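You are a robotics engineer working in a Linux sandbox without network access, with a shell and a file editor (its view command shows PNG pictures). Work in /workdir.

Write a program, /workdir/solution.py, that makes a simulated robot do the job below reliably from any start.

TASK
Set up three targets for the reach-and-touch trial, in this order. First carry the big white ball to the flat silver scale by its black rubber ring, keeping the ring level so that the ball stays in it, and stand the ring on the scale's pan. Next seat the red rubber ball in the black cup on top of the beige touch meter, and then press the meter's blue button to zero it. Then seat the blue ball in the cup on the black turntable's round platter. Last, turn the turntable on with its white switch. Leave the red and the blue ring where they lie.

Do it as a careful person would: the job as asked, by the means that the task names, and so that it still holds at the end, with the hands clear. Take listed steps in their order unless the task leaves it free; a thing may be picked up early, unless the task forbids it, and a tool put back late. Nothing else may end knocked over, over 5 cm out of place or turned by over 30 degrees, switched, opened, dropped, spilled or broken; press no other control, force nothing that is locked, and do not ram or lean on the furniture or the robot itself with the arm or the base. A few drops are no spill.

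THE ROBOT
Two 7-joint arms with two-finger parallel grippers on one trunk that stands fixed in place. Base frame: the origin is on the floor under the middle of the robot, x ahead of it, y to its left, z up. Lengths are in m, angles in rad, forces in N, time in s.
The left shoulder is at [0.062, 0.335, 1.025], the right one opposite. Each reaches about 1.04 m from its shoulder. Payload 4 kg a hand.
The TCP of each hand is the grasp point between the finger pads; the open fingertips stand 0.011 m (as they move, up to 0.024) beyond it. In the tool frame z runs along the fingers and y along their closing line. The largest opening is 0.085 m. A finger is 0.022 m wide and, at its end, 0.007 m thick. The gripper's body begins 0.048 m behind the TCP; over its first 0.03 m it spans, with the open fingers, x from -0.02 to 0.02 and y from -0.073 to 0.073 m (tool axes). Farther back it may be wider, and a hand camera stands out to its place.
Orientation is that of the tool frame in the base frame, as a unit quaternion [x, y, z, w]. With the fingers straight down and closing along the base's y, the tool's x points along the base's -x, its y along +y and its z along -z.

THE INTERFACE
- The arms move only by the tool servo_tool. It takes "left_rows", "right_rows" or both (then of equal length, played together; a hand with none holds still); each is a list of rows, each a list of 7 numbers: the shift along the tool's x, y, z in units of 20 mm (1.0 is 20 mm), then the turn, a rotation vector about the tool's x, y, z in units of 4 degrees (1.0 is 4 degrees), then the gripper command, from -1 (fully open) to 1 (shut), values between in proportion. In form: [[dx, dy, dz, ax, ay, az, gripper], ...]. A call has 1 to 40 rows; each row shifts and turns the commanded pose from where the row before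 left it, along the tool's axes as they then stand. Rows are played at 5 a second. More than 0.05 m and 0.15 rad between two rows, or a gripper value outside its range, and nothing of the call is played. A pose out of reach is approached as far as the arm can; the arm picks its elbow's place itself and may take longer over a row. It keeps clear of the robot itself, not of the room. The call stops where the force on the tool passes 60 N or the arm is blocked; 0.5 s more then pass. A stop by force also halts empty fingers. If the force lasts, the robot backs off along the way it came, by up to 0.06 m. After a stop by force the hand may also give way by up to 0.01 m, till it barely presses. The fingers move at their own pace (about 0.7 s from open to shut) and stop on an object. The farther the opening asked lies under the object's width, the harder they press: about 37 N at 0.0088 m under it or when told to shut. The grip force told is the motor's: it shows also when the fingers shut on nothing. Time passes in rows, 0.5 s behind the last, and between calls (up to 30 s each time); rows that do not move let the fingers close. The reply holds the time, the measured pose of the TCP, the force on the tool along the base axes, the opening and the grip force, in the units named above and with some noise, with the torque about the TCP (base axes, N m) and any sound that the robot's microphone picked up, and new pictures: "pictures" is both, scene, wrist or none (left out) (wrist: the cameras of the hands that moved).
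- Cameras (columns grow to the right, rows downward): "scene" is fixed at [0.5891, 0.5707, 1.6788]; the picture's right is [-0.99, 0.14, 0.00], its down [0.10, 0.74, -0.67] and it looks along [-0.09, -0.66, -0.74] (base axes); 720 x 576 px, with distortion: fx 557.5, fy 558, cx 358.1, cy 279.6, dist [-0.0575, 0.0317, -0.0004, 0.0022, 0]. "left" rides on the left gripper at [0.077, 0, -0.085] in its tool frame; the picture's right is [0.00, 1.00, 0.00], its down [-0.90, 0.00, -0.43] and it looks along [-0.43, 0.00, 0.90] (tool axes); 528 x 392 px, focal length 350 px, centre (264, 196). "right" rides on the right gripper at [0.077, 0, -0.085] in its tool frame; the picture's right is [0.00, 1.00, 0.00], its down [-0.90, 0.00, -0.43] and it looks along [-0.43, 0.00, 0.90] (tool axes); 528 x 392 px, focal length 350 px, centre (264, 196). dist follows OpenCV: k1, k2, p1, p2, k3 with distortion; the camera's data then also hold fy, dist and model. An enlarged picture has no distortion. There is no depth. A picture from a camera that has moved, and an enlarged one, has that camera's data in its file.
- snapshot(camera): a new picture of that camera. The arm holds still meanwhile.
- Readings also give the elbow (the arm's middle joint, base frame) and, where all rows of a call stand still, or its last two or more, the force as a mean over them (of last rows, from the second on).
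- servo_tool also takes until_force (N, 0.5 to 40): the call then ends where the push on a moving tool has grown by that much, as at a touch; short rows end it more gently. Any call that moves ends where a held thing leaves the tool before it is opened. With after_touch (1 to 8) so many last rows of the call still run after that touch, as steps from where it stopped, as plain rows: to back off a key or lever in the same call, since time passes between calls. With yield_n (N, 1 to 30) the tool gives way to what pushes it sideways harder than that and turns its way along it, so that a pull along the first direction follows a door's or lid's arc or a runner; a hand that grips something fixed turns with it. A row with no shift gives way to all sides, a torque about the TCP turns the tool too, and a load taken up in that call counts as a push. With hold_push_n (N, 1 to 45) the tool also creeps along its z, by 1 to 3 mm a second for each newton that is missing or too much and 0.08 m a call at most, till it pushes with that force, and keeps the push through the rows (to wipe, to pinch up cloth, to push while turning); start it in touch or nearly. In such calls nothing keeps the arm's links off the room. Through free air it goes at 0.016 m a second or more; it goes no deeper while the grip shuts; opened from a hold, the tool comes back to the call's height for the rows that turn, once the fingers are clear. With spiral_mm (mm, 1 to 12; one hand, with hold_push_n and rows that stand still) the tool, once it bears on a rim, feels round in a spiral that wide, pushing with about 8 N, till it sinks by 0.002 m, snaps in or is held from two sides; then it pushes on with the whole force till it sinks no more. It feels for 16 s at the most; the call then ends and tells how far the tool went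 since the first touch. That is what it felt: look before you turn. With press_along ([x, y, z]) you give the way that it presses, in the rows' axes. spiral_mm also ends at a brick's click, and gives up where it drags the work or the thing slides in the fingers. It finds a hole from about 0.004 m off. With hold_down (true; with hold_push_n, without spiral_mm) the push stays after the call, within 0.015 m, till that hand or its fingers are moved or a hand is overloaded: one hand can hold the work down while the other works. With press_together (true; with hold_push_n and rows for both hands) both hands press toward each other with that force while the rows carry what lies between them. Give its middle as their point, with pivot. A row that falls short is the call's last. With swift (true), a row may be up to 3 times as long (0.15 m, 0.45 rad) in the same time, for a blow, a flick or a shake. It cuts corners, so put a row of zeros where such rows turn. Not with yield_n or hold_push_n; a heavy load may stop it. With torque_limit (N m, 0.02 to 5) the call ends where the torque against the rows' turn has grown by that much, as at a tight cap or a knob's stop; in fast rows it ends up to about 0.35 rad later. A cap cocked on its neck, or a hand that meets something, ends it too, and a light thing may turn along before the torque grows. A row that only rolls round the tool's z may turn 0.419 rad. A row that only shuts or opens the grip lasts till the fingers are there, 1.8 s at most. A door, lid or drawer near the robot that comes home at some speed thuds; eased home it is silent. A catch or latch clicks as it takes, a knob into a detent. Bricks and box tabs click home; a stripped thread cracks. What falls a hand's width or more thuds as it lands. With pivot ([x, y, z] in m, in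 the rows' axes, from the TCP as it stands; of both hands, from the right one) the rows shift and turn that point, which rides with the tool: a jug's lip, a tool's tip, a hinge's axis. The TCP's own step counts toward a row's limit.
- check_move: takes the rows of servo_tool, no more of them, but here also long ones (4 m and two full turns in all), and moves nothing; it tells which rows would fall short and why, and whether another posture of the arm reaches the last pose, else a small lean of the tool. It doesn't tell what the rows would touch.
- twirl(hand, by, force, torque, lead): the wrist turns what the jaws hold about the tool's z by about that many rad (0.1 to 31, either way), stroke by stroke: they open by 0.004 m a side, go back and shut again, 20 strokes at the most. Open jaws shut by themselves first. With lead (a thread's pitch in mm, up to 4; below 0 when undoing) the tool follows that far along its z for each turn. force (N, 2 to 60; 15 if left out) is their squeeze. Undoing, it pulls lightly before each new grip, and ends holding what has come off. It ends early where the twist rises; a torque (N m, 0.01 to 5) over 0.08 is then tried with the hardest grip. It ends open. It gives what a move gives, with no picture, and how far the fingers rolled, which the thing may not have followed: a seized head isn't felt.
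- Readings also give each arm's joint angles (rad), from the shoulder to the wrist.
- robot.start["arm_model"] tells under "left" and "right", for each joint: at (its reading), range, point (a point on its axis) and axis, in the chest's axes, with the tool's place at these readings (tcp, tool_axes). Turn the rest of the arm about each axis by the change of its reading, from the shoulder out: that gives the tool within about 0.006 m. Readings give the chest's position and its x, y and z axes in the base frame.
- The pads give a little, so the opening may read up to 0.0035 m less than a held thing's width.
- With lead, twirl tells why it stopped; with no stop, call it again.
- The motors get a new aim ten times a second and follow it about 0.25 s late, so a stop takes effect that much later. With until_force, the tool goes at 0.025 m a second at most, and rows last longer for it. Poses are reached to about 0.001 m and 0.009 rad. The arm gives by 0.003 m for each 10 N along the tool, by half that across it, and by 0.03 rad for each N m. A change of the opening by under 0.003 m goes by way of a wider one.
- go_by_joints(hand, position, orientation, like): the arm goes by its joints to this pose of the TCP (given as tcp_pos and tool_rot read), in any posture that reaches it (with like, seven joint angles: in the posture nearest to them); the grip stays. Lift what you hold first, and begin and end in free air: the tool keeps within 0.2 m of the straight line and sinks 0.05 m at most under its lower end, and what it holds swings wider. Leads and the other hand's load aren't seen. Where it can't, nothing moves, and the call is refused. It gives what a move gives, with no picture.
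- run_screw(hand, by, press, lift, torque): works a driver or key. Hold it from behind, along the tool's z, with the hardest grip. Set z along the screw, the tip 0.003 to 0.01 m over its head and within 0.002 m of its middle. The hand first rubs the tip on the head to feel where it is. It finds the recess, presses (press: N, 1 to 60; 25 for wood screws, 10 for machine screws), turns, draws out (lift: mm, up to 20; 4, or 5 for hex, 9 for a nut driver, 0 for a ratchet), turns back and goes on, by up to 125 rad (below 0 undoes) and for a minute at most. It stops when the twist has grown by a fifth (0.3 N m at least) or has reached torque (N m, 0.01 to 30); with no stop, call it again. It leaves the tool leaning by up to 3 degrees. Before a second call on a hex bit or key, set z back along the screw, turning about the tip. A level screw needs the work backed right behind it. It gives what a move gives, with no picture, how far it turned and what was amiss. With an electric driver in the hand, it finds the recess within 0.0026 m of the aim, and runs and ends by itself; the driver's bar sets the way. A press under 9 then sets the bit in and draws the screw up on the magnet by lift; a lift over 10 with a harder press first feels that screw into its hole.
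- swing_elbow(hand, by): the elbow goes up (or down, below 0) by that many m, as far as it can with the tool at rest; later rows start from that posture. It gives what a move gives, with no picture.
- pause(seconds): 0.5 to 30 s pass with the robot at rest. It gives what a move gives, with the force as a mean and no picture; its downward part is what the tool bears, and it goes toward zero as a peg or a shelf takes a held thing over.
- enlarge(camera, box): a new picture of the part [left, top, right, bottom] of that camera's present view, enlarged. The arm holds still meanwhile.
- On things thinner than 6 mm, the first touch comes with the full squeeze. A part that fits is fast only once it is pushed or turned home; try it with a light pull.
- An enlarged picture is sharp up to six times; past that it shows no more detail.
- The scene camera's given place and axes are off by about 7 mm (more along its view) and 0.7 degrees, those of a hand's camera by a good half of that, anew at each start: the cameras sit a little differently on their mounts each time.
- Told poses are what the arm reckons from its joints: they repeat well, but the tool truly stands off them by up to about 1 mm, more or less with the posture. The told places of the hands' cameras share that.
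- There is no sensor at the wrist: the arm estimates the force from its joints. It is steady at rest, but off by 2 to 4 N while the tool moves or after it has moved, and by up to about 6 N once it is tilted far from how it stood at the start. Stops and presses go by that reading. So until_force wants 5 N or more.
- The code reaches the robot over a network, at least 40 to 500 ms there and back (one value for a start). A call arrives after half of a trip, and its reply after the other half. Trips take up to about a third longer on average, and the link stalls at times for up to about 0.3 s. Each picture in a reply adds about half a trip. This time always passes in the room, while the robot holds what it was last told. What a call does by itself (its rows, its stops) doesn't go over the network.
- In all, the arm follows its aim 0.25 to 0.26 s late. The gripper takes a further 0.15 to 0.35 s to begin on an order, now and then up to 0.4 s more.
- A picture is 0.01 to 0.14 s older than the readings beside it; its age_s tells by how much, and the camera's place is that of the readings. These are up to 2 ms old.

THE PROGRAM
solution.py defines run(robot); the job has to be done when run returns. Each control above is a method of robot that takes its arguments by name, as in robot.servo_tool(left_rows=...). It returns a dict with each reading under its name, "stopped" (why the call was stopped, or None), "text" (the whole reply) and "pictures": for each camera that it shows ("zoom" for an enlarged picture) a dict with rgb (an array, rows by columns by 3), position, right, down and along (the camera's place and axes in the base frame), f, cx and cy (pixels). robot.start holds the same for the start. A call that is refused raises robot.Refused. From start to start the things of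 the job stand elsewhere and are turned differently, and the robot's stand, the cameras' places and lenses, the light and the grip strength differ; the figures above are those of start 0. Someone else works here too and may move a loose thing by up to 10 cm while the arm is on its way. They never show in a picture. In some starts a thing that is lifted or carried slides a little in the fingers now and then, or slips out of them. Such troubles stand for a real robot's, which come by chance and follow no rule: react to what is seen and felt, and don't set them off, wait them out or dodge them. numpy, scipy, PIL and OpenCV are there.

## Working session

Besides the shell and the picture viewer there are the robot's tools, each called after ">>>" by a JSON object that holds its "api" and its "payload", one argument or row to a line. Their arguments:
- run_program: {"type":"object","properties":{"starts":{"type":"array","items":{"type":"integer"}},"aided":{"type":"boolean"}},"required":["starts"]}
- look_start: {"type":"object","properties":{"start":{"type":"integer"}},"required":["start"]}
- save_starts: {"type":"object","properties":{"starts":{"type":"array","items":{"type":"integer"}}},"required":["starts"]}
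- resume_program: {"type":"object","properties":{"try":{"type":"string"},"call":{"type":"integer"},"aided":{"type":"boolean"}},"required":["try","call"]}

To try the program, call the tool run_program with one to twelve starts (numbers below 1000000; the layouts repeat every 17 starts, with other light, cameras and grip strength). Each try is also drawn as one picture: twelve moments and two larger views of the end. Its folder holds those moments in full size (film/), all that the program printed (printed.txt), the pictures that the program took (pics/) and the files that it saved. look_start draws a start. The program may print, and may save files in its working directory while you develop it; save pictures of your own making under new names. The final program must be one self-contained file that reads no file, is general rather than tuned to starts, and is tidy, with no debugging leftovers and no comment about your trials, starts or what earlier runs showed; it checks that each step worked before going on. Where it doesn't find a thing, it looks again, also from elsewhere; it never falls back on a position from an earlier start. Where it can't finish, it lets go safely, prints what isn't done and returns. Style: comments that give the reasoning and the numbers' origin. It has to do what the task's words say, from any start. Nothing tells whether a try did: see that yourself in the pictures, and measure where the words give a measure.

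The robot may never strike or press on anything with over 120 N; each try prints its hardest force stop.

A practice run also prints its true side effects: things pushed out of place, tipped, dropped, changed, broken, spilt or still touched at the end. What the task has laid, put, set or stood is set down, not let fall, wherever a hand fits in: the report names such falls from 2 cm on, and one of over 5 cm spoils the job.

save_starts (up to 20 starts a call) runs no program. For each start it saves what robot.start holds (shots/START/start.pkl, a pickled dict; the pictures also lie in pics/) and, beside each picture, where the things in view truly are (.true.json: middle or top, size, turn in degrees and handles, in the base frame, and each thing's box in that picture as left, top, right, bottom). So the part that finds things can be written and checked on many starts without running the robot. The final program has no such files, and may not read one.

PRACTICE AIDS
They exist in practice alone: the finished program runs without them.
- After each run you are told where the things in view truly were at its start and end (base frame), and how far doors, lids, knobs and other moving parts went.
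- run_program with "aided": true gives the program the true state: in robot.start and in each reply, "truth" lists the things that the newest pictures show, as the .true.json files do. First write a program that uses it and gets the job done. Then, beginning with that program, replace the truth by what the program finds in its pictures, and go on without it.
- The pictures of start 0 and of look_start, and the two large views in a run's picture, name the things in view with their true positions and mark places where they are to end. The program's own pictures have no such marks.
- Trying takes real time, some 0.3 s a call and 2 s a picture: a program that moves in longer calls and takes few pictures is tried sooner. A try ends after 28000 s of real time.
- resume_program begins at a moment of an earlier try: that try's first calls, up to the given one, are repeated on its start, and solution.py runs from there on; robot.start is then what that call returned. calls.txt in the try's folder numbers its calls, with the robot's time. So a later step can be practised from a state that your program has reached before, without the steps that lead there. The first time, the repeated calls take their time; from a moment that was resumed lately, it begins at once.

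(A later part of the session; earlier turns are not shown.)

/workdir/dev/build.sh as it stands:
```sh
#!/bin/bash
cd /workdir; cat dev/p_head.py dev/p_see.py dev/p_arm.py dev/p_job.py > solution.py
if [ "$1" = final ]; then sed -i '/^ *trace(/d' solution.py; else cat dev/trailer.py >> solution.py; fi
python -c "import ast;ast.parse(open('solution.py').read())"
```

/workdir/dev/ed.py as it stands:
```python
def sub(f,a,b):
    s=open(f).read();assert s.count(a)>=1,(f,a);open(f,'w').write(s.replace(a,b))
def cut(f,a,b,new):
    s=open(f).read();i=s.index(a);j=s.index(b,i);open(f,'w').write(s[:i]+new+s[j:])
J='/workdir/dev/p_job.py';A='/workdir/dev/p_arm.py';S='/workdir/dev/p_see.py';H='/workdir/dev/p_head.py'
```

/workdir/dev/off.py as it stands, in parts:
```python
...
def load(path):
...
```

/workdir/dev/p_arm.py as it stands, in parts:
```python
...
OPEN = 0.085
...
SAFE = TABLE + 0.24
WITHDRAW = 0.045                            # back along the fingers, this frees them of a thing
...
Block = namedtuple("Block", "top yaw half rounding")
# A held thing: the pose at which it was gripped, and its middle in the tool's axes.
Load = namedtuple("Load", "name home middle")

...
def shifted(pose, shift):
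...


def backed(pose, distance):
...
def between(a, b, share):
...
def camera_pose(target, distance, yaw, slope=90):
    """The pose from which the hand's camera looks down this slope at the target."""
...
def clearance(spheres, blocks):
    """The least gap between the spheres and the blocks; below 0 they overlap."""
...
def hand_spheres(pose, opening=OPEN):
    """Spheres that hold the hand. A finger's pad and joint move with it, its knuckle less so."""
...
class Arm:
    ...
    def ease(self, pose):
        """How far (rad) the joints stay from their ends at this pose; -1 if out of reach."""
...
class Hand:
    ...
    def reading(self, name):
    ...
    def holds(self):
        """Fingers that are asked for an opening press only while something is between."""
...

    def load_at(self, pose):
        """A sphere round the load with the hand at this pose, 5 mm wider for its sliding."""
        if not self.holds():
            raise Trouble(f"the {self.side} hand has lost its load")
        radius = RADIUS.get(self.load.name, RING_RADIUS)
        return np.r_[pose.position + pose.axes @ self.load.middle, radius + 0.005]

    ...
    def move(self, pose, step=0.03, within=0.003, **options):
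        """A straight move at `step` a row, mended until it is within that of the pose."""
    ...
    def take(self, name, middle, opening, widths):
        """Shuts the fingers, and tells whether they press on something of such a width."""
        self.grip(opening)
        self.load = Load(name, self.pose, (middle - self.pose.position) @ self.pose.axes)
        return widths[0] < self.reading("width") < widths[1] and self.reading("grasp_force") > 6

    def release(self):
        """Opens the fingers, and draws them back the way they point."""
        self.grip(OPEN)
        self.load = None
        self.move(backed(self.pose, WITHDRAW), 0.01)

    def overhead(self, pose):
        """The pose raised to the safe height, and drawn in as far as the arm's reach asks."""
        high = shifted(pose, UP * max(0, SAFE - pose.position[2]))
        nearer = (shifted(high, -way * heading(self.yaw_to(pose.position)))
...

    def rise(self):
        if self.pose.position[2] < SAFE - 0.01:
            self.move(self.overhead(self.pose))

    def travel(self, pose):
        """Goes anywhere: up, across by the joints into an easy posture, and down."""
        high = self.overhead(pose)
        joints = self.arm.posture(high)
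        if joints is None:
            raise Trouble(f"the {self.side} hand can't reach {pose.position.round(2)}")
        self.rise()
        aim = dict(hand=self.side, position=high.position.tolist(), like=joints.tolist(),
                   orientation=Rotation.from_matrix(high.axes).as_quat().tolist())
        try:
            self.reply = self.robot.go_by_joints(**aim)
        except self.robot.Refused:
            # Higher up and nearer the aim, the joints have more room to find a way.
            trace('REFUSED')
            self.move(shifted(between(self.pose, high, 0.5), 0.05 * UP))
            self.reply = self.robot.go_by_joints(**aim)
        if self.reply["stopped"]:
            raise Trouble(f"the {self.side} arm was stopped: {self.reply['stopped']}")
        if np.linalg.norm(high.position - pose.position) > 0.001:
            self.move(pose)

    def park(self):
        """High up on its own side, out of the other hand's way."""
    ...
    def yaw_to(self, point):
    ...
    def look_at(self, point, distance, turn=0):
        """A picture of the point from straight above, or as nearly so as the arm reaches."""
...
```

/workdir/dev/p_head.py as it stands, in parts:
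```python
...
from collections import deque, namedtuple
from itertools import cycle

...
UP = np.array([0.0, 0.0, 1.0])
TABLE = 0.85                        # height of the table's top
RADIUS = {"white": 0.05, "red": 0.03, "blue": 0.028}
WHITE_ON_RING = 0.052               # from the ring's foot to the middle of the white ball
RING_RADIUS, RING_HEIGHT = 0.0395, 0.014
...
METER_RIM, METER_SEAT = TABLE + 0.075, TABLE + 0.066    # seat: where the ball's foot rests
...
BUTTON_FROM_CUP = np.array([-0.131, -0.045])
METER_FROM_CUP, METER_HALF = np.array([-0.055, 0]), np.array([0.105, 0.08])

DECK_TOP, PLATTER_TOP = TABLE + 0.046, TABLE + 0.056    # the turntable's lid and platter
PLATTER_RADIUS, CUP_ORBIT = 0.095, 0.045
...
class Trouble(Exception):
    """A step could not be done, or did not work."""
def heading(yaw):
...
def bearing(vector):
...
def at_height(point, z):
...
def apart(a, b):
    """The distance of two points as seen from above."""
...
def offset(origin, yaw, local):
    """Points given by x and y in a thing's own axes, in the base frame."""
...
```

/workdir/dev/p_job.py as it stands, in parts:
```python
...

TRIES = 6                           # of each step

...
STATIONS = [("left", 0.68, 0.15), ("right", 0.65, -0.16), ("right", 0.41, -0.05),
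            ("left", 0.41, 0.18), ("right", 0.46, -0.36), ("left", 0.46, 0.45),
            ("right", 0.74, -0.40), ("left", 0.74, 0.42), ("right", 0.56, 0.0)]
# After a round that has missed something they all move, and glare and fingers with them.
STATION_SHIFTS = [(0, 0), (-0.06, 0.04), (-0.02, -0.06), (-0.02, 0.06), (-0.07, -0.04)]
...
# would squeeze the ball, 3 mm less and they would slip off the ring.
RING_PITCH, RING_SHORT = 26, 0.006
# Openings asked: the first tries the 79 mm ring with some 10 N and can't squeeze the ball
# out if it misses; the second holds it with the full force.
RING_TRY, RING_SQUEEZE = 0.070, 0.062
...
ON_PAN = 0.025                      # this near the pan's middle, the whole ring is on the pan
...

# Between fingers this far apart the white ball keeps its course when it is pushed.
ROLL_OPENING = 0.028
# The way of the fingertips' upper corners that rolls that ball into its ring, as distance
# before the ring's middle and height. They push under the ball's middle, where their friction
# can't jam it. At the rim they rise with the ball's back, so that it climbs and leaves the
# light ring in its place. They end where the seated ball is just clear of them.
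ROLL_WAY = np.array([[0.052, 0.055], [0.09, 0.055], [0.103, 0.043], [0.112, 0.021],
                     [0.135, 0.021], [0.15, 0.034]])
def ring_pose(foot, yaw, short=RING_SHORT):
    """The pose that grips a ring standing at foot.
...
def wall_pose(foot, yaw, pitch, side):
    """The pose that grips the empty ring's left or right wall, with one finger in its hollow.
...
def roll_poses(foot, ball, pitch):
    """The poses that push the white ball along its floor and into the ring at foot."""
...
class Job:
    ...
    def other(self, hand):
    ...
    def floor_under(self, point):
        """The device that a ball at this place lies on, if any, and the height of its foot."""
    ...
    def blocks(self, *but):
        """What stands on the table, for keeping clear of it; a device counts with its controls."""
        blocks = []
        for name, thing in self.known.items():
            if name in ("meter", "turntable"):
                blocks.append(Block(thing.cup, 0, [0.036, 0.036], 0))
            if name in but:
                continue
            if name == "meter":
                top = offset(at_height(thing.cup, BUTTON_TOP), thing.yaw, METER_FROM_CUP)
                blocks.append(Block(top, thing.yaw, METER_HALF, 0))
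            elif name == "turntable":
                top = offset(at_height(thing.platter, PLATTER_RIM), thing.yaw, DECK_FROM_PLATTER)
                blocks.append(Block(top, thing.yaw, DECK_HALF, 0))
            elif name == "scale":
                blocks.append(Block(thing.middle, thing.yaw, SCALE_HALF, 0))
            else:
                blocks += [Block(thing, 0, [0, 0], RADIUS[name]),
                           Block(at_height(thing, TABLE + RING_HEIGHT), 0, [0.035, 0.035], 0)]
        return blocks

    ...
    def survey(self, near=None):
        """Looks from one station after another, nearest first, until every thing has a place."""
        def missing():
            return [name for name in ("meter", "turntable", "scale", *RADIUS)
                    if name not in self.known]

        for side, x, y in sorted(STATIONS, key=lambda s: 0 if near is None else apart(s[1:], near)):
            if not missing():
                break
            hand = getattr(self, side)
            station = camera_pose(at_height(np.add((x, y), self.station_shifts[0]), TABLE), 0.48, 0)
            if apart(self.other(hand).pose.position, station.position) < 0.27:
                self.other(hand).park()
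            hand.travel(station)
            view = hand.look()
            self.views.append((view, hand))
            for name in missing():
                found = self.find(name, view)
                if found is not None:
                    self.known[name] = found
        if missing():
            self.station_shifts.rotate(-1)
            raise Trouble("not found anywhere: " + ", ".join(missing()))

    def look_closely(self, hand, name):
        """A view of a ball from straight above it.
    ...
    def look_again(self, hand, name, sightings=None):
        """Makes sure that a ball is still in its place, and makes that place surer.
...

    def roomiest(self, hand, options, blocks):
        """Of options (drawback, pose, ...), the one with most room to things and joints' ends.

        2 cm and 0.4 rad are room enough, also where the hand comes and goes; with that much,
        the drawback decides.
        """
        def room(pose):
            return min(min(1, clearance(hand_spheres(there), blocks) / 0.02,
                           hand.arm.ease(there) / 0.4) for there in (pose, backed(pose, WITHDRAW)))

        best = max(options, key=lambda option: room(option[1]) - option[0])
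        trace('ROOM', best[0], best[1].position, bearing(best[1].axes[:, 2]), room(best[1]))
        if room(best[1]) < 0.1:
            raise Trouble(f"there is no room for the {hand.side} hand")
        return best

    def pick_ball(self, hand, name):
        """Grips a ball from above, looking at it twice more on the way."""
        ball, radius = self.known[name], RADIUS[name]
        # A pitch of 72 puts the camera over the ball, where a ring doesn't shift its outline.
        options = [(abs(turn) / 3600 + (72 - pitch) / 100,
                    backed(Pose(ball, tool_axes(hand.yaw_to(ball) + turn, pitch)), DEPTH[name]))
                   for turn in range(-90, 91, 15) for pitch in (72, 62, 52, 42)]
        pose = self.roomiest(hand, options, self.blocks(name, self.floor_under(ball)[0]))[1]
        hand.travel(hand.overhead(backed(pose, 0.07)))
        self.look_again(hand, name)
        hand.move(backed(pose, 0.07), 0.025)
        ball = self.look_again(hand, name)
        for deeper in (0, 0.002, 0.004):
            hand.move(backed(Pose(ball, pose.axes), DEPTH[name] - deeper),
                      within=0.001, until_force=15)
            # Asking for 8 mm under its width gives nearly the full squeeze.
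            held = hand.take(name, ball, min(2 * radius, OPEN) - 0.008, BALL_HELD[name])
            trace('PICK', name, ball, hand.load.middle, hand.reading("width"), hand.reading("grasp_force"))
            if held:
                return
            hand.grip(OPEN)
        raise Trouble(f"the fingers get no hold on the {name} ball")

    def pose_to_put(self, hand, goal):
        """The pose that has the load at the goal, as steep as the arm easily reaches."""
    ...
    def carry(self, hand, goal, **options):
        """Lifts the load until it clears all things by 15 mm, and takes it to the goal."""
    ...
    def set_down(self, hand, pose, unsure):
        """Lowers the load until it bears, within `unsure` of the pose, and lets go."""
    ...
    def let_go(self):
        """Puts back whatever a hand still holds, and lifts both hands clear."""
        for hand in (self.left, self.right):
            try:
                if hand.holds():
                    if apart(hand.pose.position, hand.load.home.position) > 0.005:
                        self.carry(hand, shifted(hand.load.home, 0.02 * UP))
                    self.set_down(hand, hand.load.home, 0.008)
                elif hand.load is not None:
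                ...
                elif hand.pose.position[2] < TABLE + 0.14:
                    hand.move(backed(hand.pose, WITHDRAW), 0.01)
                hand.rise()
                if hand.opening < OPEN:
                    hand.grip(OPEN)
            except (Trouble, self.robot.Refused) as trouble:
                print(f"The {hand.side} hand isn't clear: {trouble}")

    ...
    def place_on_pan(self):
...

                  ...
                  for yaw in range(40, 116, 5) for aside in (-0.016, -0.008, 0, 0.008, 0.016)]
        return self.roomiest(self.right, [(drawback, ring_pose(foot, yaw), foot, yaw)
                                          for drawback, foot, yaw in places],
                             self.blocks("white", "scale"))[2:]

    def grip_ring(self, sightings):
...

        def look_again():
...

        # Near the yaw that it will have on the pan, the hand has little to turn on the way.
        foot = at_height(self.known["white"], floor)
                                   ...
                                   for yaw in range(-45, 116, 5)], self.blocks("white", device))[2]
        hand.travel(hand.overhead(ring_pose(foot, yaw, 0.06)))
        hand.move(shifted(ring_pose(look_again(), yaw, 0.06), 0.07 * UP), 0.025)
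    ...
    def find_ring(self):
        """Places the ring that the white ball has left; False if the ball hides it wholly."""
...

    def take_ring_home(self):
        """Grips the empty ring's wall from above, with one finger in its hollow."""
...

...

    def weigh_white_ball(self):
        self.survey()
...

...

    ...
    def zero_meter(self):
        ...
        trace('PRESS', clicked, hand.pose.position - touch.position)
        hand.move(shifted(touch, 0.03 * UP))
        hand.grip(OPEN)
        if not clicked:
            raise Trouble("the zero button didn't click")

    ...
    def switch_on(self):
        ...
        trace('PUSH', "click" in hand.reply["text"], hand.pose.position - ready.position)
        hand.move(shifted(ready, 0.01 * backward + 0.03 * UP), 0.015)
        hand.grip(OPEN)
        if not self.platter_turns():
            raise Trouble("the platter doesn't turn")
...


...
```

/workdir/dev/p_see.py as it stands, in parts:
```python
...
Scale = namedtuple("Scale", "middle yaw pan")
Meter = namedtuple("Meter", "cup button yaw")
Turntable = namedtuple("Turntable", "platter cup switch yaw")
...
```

```bash
cd /workdir && cat > /tmp/e.py <<'E'
exec(open('/workdir/dev/ed.py').read())
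sub(J,'[[0.052, 0.055], [0.09, 0.055]','[[0.046, 0.055], [0.09, 0.055]')
sub(J,'''light ring in its place. They end where the seated ball is just clear of them.''','''light ring within a centimetre of its place. They end just short of the seated ball.''')
sub(J,'''# Between fingers this far apart the white ball keeps its course when it is pushed.
ROLL_OPENING = 0.028
''','''WALL_OPENING = 0.046                # astride the empty ring's wall, with a finger mid-hollow
ROLL_OPENING = 0.028                # pushed by fingers this far apart, a ball keeps its course
''')
# stations
sub(J,'''("right", 0.74, -0.40), ("left", 0.74, 0.42), ("right", 0.56, 0.0)]''','''("right", 0.74, -0.40), ("left", 0.74, 0.42), ("right", 0.56, 0.0),
            ("right", 0.88, -0.22), ("left", 0.88, 0.15)]''')
cut(J,'''            hand = getattr(self, side)
''','''            self.views.append''','''            hand = getattr(self, side)
            station = at_height(np.add((x, y), self.station_shifts[0]), TABLE)
            if apart(self.other(hand).pose.position, station) < 0.29:
                self.other(hand).park()
            view = hand.look_at(station, 0.48, -hand.yaw_to(station))
''')
# room
sub(A,'''    def load_at(self, pose):''','''    def room(self, pose, blocks, opening=OPEN):
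        """1 where the hand has 2 cm to the blocks and 0.4 rad to its joints' ends; less with less.

        That is room enough. It counts at the pose and where the hand comes and goes.
        """
        ends = (pose, backed(pose, WITHDRAW))
        gap = min(clearance(hand_spheres(end, opening), blocks) for end in ends) / 0.02
        return gap if gap < 0 else min(1, gap, *(self.arm.ease(end) / 0.4 for end in ends))

    def roomiest(self, options, blocks):
        """Of options (drawback, pose, ...), the one whose room most outweighs its drawback."""
        best = max(options, key=lambda option: self.room(option[1], blocks) - option[0])
        trace('ROOM', best[0], best[1].position, bearing(best[1].axes[:, 2]), self.room(best[1], blocks))
        if self.room(best[1], blocks) < 0.1:
            raise Trouble(f"there is no room for the {self.side} hand")
        return best

    def load_at(self, pose):''')
cut(J,'    def roomiest(self, hand, options, blocks):','    def pick_ball(','')
sub(J,'self.roomiest(hand, options, self.blocks(name','hand.roomiest(options, self.blocks(name')
sub(J,'''        return self.roomiest(self.right, [(drawback, ring_pose(foot, yaw), foot, yaw)
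                                          for drawback, foot, yaw in places],
                             self.blocks("white", "scale"))[2:]''','''        options = [(drawback, ring_pose(foot, yaw), foot, yaw) for drawback, foot, yaw in places]
        return self.right.roomiest(options, self.blocks("white", "scale"))[2:]''')
cut(J,'        # Near the yaw that it will have on the pan','        hand.travel(hand.overhead(ring_pose(foot, yaw, 0.06)))','''        # A ball that falls out rolls the way the fingers point. To the left, things stop it
        # within reach; ahead, it would roll away.
        foot = at_height(self.known["white"], floor)
        yaw = hand.roomiest([(abs(yaw - 90) / 360, ring_pose(foot, yaw), yaw) for yaw in RING_YAWS],
                            self.blocks("white", device))[2]
''')
sub(J,'''RING_PITCH, RING_SHORT = 26, 0.006
''','''RING_PITCH, RING_SHORT = 26, 0.006
RING_YAWS = range(-45, 116, 5)      # what the right wrist can do with fingers so flat
''')
sub(A,'''    def release(self):
        """Opens the fingers, and draws them back the way they point."""
        self.grip(OPEN)
        self.load = None
        self.move(backed(self.pose, WITHDRAW), 0.01)
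''','''    def release(self):
        """Opens the fingers as far as they were before the grip, and draws them back."""
        self.grip(self.load.opening)
        self.load = None
        self.withdraw()

    def withdraw(self):
        self.move(backed(self.pose, WITHDRAW), 0.01)
''')
sub(A,'''        self.grip(opening)
        self.load = Load(name, self.pose, (middle - self.pose.position) @ self.pose.axes)
''','''        before = self.opening
        self.grip(opening)
        self.load = Load(name, self.pose, (middle - self.pose.position) @ self.pose.axes, before)
''')
sub(A,'''# A held thing: the pose at which it was gripped, and its middle in the tool's axes.
Load = namedtuple("Load", "name home middle")''','''# A held thing: the pose at which it was gripped, its middle in the tool's axes, and the
# opening that frees it.
Load = namedtuple("Load", "name home middle opening")''')
sub(J,'''                    hand.move(backed(hand.pose, WITHDRAW), 0.01)
''','''                    hand.withdraw()
''')
sub(A,'''        self.rise()
        aim = dict(''','''        self.rise()
        if self.load is None and self.opening < OPEN:
            self.grip(OPEN)
        aim = dict(''')
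cut(J,'    def take_ring_home(self):','    def weigh_white_ball(self):','''    def move_ring(self, goals):
        """Takes the empty ring to the first goal with room for the hand; False if none has."""
        hand = self.right

        def best_pose(foot, pitch, side):
            blocks = self.blocks(self.floor_under(foot)[0])
            poses = [wall_pose(foot, hand.yaw_to(foot) + turn, pitch, side)
                     for turn in (0, 20, -20, 40, -40, 60, -60)]
            return max(((hand.room(pose, blocks, WALL_OPENING), pose) for pose in poses),
                       key=lambda option: option[0])

        # The ring stays level if pitch and side are the same at both ends; the yaw is free.
        picks = {grip: best_pose(self.ring, *grip) for grip in product((70, 60, 50), (-1, 1))}
        for goal in goals:
            puts = {grip: best_pose(goal, *grip) for grip in picks if picks[grip][0] > 0.25}
            grip = max(puts, key=lambda grip: min(picks[grip][0], puts[grip][0]), default=None)
            trace('MOVE', goal, grip, grip and (picks[grip][0], puts[grip][0]))
            if grip is None:
                return False
            if puts[grip][0] > 0.25:
                break
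        else:
            return False
        pick, put = picks[grip][1], puts[grip][1]
        hand.travel(backed(pick, WITHDRAW))
        hand.grip(WALL_OPENING)
        hand.move(pick, until_force=15)
        held = hand.take("ring", self.ring, 0.004, (0.007, 0.022))
        trace('WALL', hand.reading("width"), hand.reading("grasp_force"))
        if not held:
            raise Trouble("the fingers get no hold on the empty ring")
        try:
            self.carry(hand, shifted(put, 0.02 * UP))
            self.set_down(hand, put, 0.005)
        finally:
            self.ring = hand.pose.position
        return True

    def places_by_ball(self):
        """Free places for the ring near the white ball, on the table or on the pan as that is.

        Those nearest to where the ring belongs come first: there the table is known to be clear.
        """
        ball = self.known["white"]
        device, floor = self.floor_under(ball)
        places = [at_height(ball, floor) + way * heading(yaw)
                  for way in (0.1, 0.13, 0.17) for yaw in range(0, 360, 3)]
        if device is not None:
            pan = self.known["scale"].pan
            return [place for place in places if device == "scale" and apart(place, pan) < 0.04]
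        # 14 mm is for the flanges at the devices' feet.
        blocks = self.blocks("white")
        return sorted((place for place in places
                       if clearance(np.array([[*place, RING_RADIUS]]), blocks) > 0.014),
                      key=lambda place: apart(place, self.ring_home) + 2 * apart(place, ball))

    def rolls(self, places, least):
        """Each of these places that the white ball can be rolled to, with the fingers' pitch.

        The hand needs the least gap to things, and those with 8 mm or more come first. It
        also needs room to grip the ring there afterwards.
        """
        hand, ball = self.right, self.known["white"]
        device = self.floor_under(ball)[0]
        blocks, options = self.blocks("white", device), []
        for place, pitch in product(places, (72, 62, 52)):
            poses = roll_poses(place, ball, pitch)
            way = [hand_spheres(pose, ROLL_OPENING)
                   for pose in (*poses, between(*poses[:2], 1 / 3), between(*poses[:2], 2 / 3))]
            # The ball may lie against a wall, so it counts 1 cm smaller.
            way += [[*middle, RADIUS["white"] - 0.01]
                    for middle in np.linspace(ball, at_height(place, ball[2]), 6)[1:]]
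            gap = clearance(np.vstack(way), blocks)
            if gap > least and self.floor_under(place)[0] == device:
                options.append((min(gap, 0.008), place, pitch, poses))
        for gap, place, pitch, poses in sorted(options, key=lambda option: -option[0]):
            if (all(hand.arm.ease(pose) > 0.1 for pose in (poses[0], poses[-1]))
                    and any(hand.room(ring_pose(place, yaw), blocks) > 0.3 for yaw in RING_YAWS)):
                trace('ROLLS', round(gap, 4), place, bearing(place - ball), apart(place, ball), pitch)
                yield place, pitch

    def roll_ball_in(self, pitch):
        hand = self.right
        hand.travel(hand.overhead(roll_poses(self.ring, self.known["white"], pitch)[0]))
        first, *rest = roll_poses(self.ring, self.look_again(hand, "white"), pitch)
        hand.grip(ROLL_OPENING)
        hand.move(first, until_force=15)
        for pose in rest:
            hand.move(pose, 0.004, until_force=15)
        hand.withdraw()

    def lift_ball_in(self):
        hand = self.right
        self.pick_ball(hand, "white")
        # Feeling for the seat would wedge the ball, so the hand stops 4 mm over it.
        put = self.pose_to_put(hand, self.ring + (WHITE_ON_RING + 0.004) * UP)
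        self.carry(hand, shifted(put, 0.025 * UP))
        hand.move(put, until_force=10)
        hand.release()

    def put_ball_back(self):
        """After a slip the white ball may lie beside its ring or on its rim: gets it back in.

        The ball is wider than the fingers open, so they hold it only by their tips, and often
        not at all. Rolling is surer; for that the ring is first laid in the ball's way.
        """
        self.left.park()
        for _ in range(4):
            self.look_closely(self.right, "white")
            if not self.find_ring():
                return
            roll = next(self.rolls([self.ring], 0.001), None)
            if roll is not None:
                self.roll_ball_in(roll[1])
            else:
                goals = (place for place, _ in self.rolls(self.places_by_ball(), 0.004))
                # Where the ring has fallen, the next grip may find no room, as it did at home.
                if (apart(self.ring, self.ring_home) > ON_PAN
                        and apart(self.known["white"], self.ring_home) > 0.1):
                    goals = chain(goals, [self.ring_home])
                if apart(self.known["white"], self.ring) > 0.07 and self.move_ring(goals):
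                    continue
                self.lift_ball_in()
            self.known["white"] = self.ring + WHITE_ON_RING * UP
        raise Trouble("the white ball isn't back in its ring")

''')
sub(H,'from itertools import cycle','from itertools import chain, cycle, product')
sub(J,'TRIES = 6                           # of each step','TRIES = 8                           # of each step')
E
python /tmp/e.py; dev/build.sh
cat > dev/t27.py <<'E'
import pickle,time,json,glob,sys,numpy as np
src=''.join(open(f'dev/p_{n}.py').read() for n in ('head','see','arm','job'))
last={}
def trace(*a): last[a[0]]=a[1:]
exec(src)
np.set_printoptions(precision=3,suppress=True)
class R: pass
class Go(Exception): pass
def make(k):
    r=R(); r.start=pickle.load(open(f'shots/{k}/start.pkl','rb')); j=Job(r)
    T={}
    for f in glob.glob(f'shots/{k}/pics/*.true.json'):
        for t in json.load(open(f))['things']: T[t['name']]=np.array(t.get('centre',t.get('top')))
    cup=at_height(T['touch meter seat'],METER_RIM); pan=T['bench scale pan']
    j.known=dict(meter=Meter(cup,cup+[-0.131,-0.045,0],0),turntable=Turntable(cup+[0.015,0.26,0],cup+[0.015,0.215,0],None,0),scale=Scale(pan-[0.018,0,0],0,pan),red=T['red ball'],blue=T['blue ball'])
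    j.ring_home=at_height(cup+[-0.05,-0.25,0],TABLE); j.ring=j.ring_home+[-0.01,-0.02,0]
    def go(p): raise Go
    j.right.travel=go
    return j,cup
if __name__=='__main__':
  j,_=make(0)
  for side,x,y in STATIONS:
    h=getattr(j,side); print(side,x,y,[next((s for s in (90,80,70,60,50) if h.arm.ease(camera_pose(np.array([x+a,y+b,TABLE]),0.48,0,s))>0.1),None) for a,b in STATION_SHIFTS])
  for k in (2,1,16):
    for rel in [(-0.12,-0.131),(-0.05,-0.131),(0,-0.131),(0.04,-0.131),(0.1,-0.14),(0.0,-0.2),(-0.2,-0.14),(-0.21,0.224),(-0.265,0.178),(-0.21,-0.03),(-0.21,0.06)]:
        j,cup=make(k); b=at_height(cup+[*rel,0],0); b[2]=j.floor_under(b)[1]+0.05; j.known['white']=b; last.clear(); t=time.time()
        d=next(j.rolls([j.ring],0.001),None)
        if d: print(k,rel,'direct',last['ROLLS']); continue
        try: res=j.move_ring(p for p,_ in j.rolls(j.places_by_ball(),0.004))
        except Go: res=True
        r=last.get('ROLLS'); m=last.get('MOVE')
        print(k,rel,j.floor_under(b)[0],res,r and (r[0],r[1][:2],round(r[2]),round(r[3],2),r[4]),m and (m[1],np.round(m[2],2)),round(time.time()-t,1))
E
python dev/t27.py | sed 's/np.float64//g; s/array//g'
```

```text
left 0.68 0.15 [90, 90, 90, 90, 90]
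right 0.65 -0.16 [90, 90, 90, 90, 90]
right 0.41 -0.05 [90, 90, 90, 90, 90]
left 0.41 0.18 [90, 90, 90, 90, 90]
right 0.46 -0.36 [90, 90, 90, 90, 90]
left 0.46 0.45 [90, 90, 90, 90, 90]
right 0.74 -0.4 [90, 90, 90, 90, 90]
left 0.74 0.42 [90, 90, 90, 90, 90]
right 0.56 0.0 [90, 90, 90, 90, 90]
right 0.88 -0.22 [80, 80, 80, 80, 80]
left 0.88 0.15 [70, 80, 70, 80, 80]
2 (-0.12, -0.131) None True (0.008, ([ 0.758, -0.278]), -9, (0.17), 72) ((70, -1), ([1, 1])) 6.8
2 (-0.05, -0.131) None True ((0.0072), ([ 0.83, -0.26]), -3, (0.17), 72) ((70, -1), ([1, 1])) 4.3
2 (0, -0.131) None True (0.008, ([ 0.81 , -0.246]), 3, (0.1), 72) ((70, 1), ([1.  , 0.65])) 5.3
2 (0.04, -0.131) None True (0.008, ([ 0.879, -0.237]), 6, (0.13), 62) ((60, 1), ([1.  , 0.82])) 11.7
2 (0.1, -0.14) None True (0.008, ([ 0.855, -0.171]), 63, (0.1), 52) ((60, 1), ([1. , 0.7])) 21.7
2 (0.0, -0.2) None True (0.008, ([ 0.7  , -0.419]), -96, (0.1), 72) ((70, -1), ([1, 1])) 3.6
2 (-0.2, -0.14) direct (0.008, ([ 0.65, -0.39,  0.85]), (-42.87890360333857), (0.19104973174542794), 72)
2 (-0.21, 0.224) None True ((0.0045), ([0.5  , 0.274]), 90, (0.17), 72) ((70, -1), ([1, 1])) 2.8
2 (-0.265, 0.178) None True (0.008, ([0.275, 0.058]), 180, (0.17), 72) ((70, -1), ([1, 1])) 3.3
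2 (-0.21, -0.03) scale False None None 1.9
2 (-0.21, 0.06) scale False None None 1.3
1 (-0.12, -0.131) None True (0.008, ([ 0.808, -0.178]), -9, (0.17), 72) ((70, -1), ([1, 1])) 3.2
1 (-0.05, -0.131) None True ((0.0072), ([ 0.88, -0.16]), -3, (0.17), 72) ((60, -1), ([1, 1])) 3.8
1 (0, -0.131) None True ((0.0074), ([ 0.89 , -0.144]), 3, (0.13), 62) ((50, -1), ([1.  , 0.77])) 4.8
1 (0.04, -0.131) None True (0.008, ([ 0.929, -0.137]), 6, (0.13), 62) ((50, -1), ([1.  , 0.32])) 6.1
1 (0.1, -0.14) None False ((0.0047), ([ 0.99 , -0.167]), -3, (0.13), 52) ((50, -1), ([ 1.  , -0.01])) 54.3
1 (0.0, -0.2) None True (0.008, ([ 0.796, -0.313]), -69, (0.1), 62) ((70, -1), ([1, 1])) 5.7
1 (-0.2, -0.14) direct (0.008, ([ 0.7 , -0.29,  0.85]), (-42.87890360333858), (0.19104973174542794), 72)
1 (-0.21, 0.224) None False None None 2.0
1 (-0.265, 0.178) None False None None 1.8
1 (-0.21, -0.03) None False None None 1.9
1 (-0.21, 0.06) scale False None None 2.1
16 (-0.12, -0.131) None True (0.008, ([ 0.808, -0.178]), -9, (0.17), 72) ((70, -1), ([1, 1])) 4.0
16 (-0.05, -0.131) None True ((0.0072), ([ 0.88, -0.16]), -3, (0.17), 72) ((60, -1), ([1, 1])) 5.6
16 (0, -0.131) None True ((0.0074), ([ 0.89 , -0.144]), 3, (0.13), 62) ((50, -1), ([1.  , 0.77])) 6.1
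16 (0.04, -0.131) None True (0.008, ([ 0.929, -0.137]), 6, (0.13), 62) ((50, -1), ([1.  , 0.32])) 8.3
16 (0.1, -0.14) None False ((0.0047), ([ 0.99 , -0.167]), -3, (0.13), 52) ((50, -1), ([ 1.  , -0.01])) 47.8
16 (0.0, -0.2) None True (0.008, ([ 0.796, -0.313]), -69, (0.1), 62) ((70, -1), ([1, 1])) 6.0
16 (-0.2, -0.14) scale True (0.008, ([ 0.519, -0.069]), 114, (0.1), 72) ((70, 1), ([1, 1])) 3.2
16 (-0.21, 0.224) None False None None 2.7
16 (-0.265, 0.178) None False None None 3.4
16 (-0.21, -0.03) scale False None None 2.3
16 (-0.21, 0.06) None False None None 2.7
```

```bash
cd /workdir && cat > /tmp/e.py <<'E'
exec(open('/workdir/dev/ed.py').read())
cut(J,'    def rolls(self, places, least):','    def roll_ball_in(','''    def pitch_to_roll(self, place, least):
        """The steepest pitch at which the white ball can be rolled into a ring there, or None.

        The hand must keep the least gap to things, and have room to grip the ring afterwards.
        """
        hand, ball = self.right, self.known["white"]
        device = self.floor_under(ball)[0]
        blocks = self.blocks("white", device)
        # The ball may lie against a wall, so it counts 1 cm smaller.
        track = [[*middle, RADIUS["white"] - 0.01]
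                 for middle in np.linspace(ball, at_height(place, ball[2]), 6)[1:]]
        for pitch in (72, 62, 52) if self.floor_under(place)[0] == device else ():
            poses = roll_poses(place, ball, pitch)
            way = [*poses, *(between(*poses[:2], share) for share in (0.25, 0.5, 0.75))]
            spheres = np.vstack([track, *(hand_spheres(pose, ROLL_OPENING) for pose in way)])
            if (clearance(spheres, blocks) > least
                    and all(hand.arm.ease(pose) > 0.1 for pose in (poses[0], poses[-1]))
                    and any(hand.room(ring_pose(place, yaw), blocks) > 0.3 for yaw in RING_YAWS)):
                trace('ROLLS', round(clearance(spheres, blocks), 4), place, bearing(place - ball), apart(place, ball), pitch)
                return pitch
        return None

''')
cut(J,'''            roll = next(self.rolls([self.ring]''','''                # Where the ring has fallen, the next''','''            pitch = self.pitch_to_roll(self.ring, 0.001)
            if pitch:
                self.roll_ball_in(pitch)
            else:
                # The ring gets laid to within 3 mm, so its place needs that much more gap.
                goals = (place for place in self.places_by_ball()
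                         if self.pitch_to_roll(place, 0.004))
''')
sub(J,'''            self.ring = hand.pose.position
        return True''','''            self.ring = (hand.load.home if hand.holds() else hand.pose).position
        return True''')
sub(A,'''        self.rise()
        if self.load is None and self.opening < OPEN:
            self.grip(OPEN)
''','''        self.rise()
''')
sub(A,'''    def rise(self):
        if self.pose.position[2] < SAFE - 0.01:
            self.move(self.overhead(self.pose))
''','''    def rise(self):
        """Goes up to the safe height. Empty fingers open there, out of the camera's way."""
        if self.pose.position[2] < SAFE - 0.01:
            self.move(self.overhead(self.pose))
        if self.load is None and self.opening < OPEN:
            self.grip(OPEN)
''')
sub(J,'''                if hand.opening < OPEN:
                    hand.grip(OPEN)
''','')
sub(J,'''        hand.move(shifted(touch, 0.03 * UP))
        hand.grip(OPEN)
''','''        hand.move(shifted(touch, 0.03 * UP))
''')
sub(J,'''0.03 * UP), 0.015)
        hand.grip(OPEN)
''','''0.03 * UP), 0.015)
''')
sub('/workdir/dev/t27.py','d=next(j.rolls([j.ring],0.001),None)','d=j.pitch_to_roll(j.ring,0.001)')
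sub('/workdir/dev/t27.py','p for p,_ in j.rolls(j.places_by_ball(),0.004)','p for p in j.places_by_ball() if j.pitch_to_roll(p,0.004)')
sub('/workdir/dev/t27.py','(2,1,16)','(2,1,0)')
E
python /tmp/e.py; dev/build.sh; python dev/t27.py | sed 's/np.float64//g; s/array//g' | tail -33
```

```text
2 (-0.12, -0.131) None True ((0.0048), ([ 0.69 , -0.256]), -3, (0.1), 72) ((70, -1), ([1., 1.])) 2.1
2 (-0.05, -0.131) None True ((0.0052), ([ 0.79 , -0.258]), -3, (0.13), 72) ((70, -1), ([1, 1])) 3.0
2 (0, -0.131) None True ((0.0067), ([ 0.81 , -0.251]), 0, (0.1), 72) ((70, 1), ([1.  , 0.66])) 2.5
2 (0.04, -0.131) None True ((0.0067), ([ 0.85 , -0.251]), 0, (0.1), 72) ((70, -1), ([1.  , 0.33])) 4.8
2 (0.1, -0.14) None True ((0.0324), ([ 0.855, -0.171]), 63, (0.1), 52) ((60, 1), ([1. , 0.7])) 16.9
2 (0.0, -0.2) None True ((0.0237), ([ 0.7  , -0.419]), -96, (0.1), 72) ((70, -1), ([1, 1])) 4.8
2 (-0.2, -0.14) direct ((0.0097), ([ 0.65, -0.39,  0.85]), (-42.87890360333857), (0.19104973174542794), 72)
2 (-0.21, 0.224) None True ((0.0045), ([0.5  , 0.274]), 90, (0.17), 72) ((70, -1), ([1, 1])) 4.2
2 (-0.265, 0.178) None True ((0.0054), ([0.346, 0.068]), 174, (0.1), 72) ((70, 1), ([1, 1])) 3.3
2 (-0.21, -0.03) scale False None None 1.8
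2 (-0.21, 0.06) scale False None None 2.0
1 (-0.12, -0.131) None True ((0.0048), ([ 0.74 , -0.156]), -3, (0.1), 72) ((60, -1), ([1, 1])) 3.0
1 (-0.05, -0.131) None True ((0.0052), ([ 0.84 , -0.158]), -3, (0.13), 72) ((60, -1), ([1, 1])) 3.0
1 (0, -0.131) None True ((0.0045), ([ 0.89 , -0.158]), -3, (0.13), 62) ((50, -1), ([1.  , 0.89])) 6.3
1 (0.04, -0.131) None True ((0.0045), ([ 0.93 , -0.158]), -3, (0.13), 62) ((50, -1), ([1.  , 0.43])) 12.5
1 (0.1, -0.14) None False ((0.036), ([ 0.965, -0.084]), 36, (0.13), 52) ((60, 1), ([ 1.  , -0.02])) 43.5
1 (0.0, -0.2) None True ((0.0126), ([ 0.796, -0.313]), -69, (0.1), 62) ((70, -1), ([1, 1])) 4.7
1 (-0.2, -0.14) direct ((0.0097), ([ 0.7 , -0.29,  0.85]), (-42.87890360333858), (0.19104973174542794), 72)
1 (-0.21, 0.224) None False None None 1.9
1 (-0.265, 0.178) None False None None 1.8
1 (-0.21, -0.03) None False None None 1.8
1 (-0.21, 0.06) scale False None None 1.3
0 (-0.12, -0.131) None True ((0.0041), ([ 0.79 , -0.206]), -3, (0.1), 72) ((50, -1), ([1.  , 0.81])) 1.7
0 (-0.05, -0.131) None True ((0.0052), ([ 0.89 , -0.208]), -3, (0.13), 72) ((50, -1), ([1.  , 0.81])) 2.4
0 (0, -0.131) None True ((0.0045), ([ 0.94 , -0.208]), -3, (0.13), 62) ((50, -1), ([1.  , 0.39])) 4.2
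0 (0.04, -0.131) None False ((0.0041), ([ 0.971, -0.154]), 21, (0.13), 52) ((50, -1), ([ 1.  , -0.26])) 16.7
0 (0.1, -0.14) None False ((0.0365), ([ 1.001, -0.169]), 24, (0.1), 52) ((60, -1), ([ 1.  , -0.04])) 24.6
0 (0.0, -0.2) None True ((0.0041), ([ 0.855, -0.359]), -63, (0.1), 52) ((60, -1), ([1, 1])) 8.9
0 (-0.2, -0.14) direct ((0.0097), ([ 0.75, -0.34,  0.85]), (-42.87890360333857), (0.19104973174542794), 72)
0 (-0.21, 0.224) None False None None 2.3
0 (-0.265, 0.178) None False None None 1.7
0 (-0.21, -0.03) scale False None None 1.4
0 (-0.21, 0.06) None False None None 1.4
```

```bash
cd /workdir && cat > /tmp/e.py <<'E'
exec(open('/workdir/dev/ed.py').read())
sub(H,'''np.array([0.105, 0.08])
''','''np.array([0.105, 0.08])
CORD_FROM_CUP, CORD_HALF = np.array([0.2, 0]), np.array([0.15, 0.05])   # the strip it lies in
''')
sub(J,'''                blocks.append(Block(top, thing.yaw, METER_HALF, 0))
''','''                cord = offset(at_height(thing.cup, TABLE + 0.01), thing.yaw, CORD_FROM_CUP)
                blocks += [Block(top, thing.yaw, METER_HALF, 0),
                           Block(cord, thing.yaw, CORD_HALF, 0)]
''')
E
python /tmp/e.py; dev/build.sh; cat > dev/brief.sh <<'E'
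#!/bin/bash
# the gist of a run's logs
for d in /workdir/runs/$1_*; do echo "== $(basename $d)"; grep -E "^(EXPDROP|Trying|Not done|Done: (stand|switch)|The |WALL|RINGS|ROLLS|Traceback|PICK white)" $d/log.txt | sed 's/Trying to [^:]*:/T:/; s/; the commanded.*//; s/array//g; s/np.float64//g' | awk '/^ROLLS/{r=$0;next} {if(r)print r; r=""; print}' | cut -c1-130; done
E
```

```text
(no output)
```

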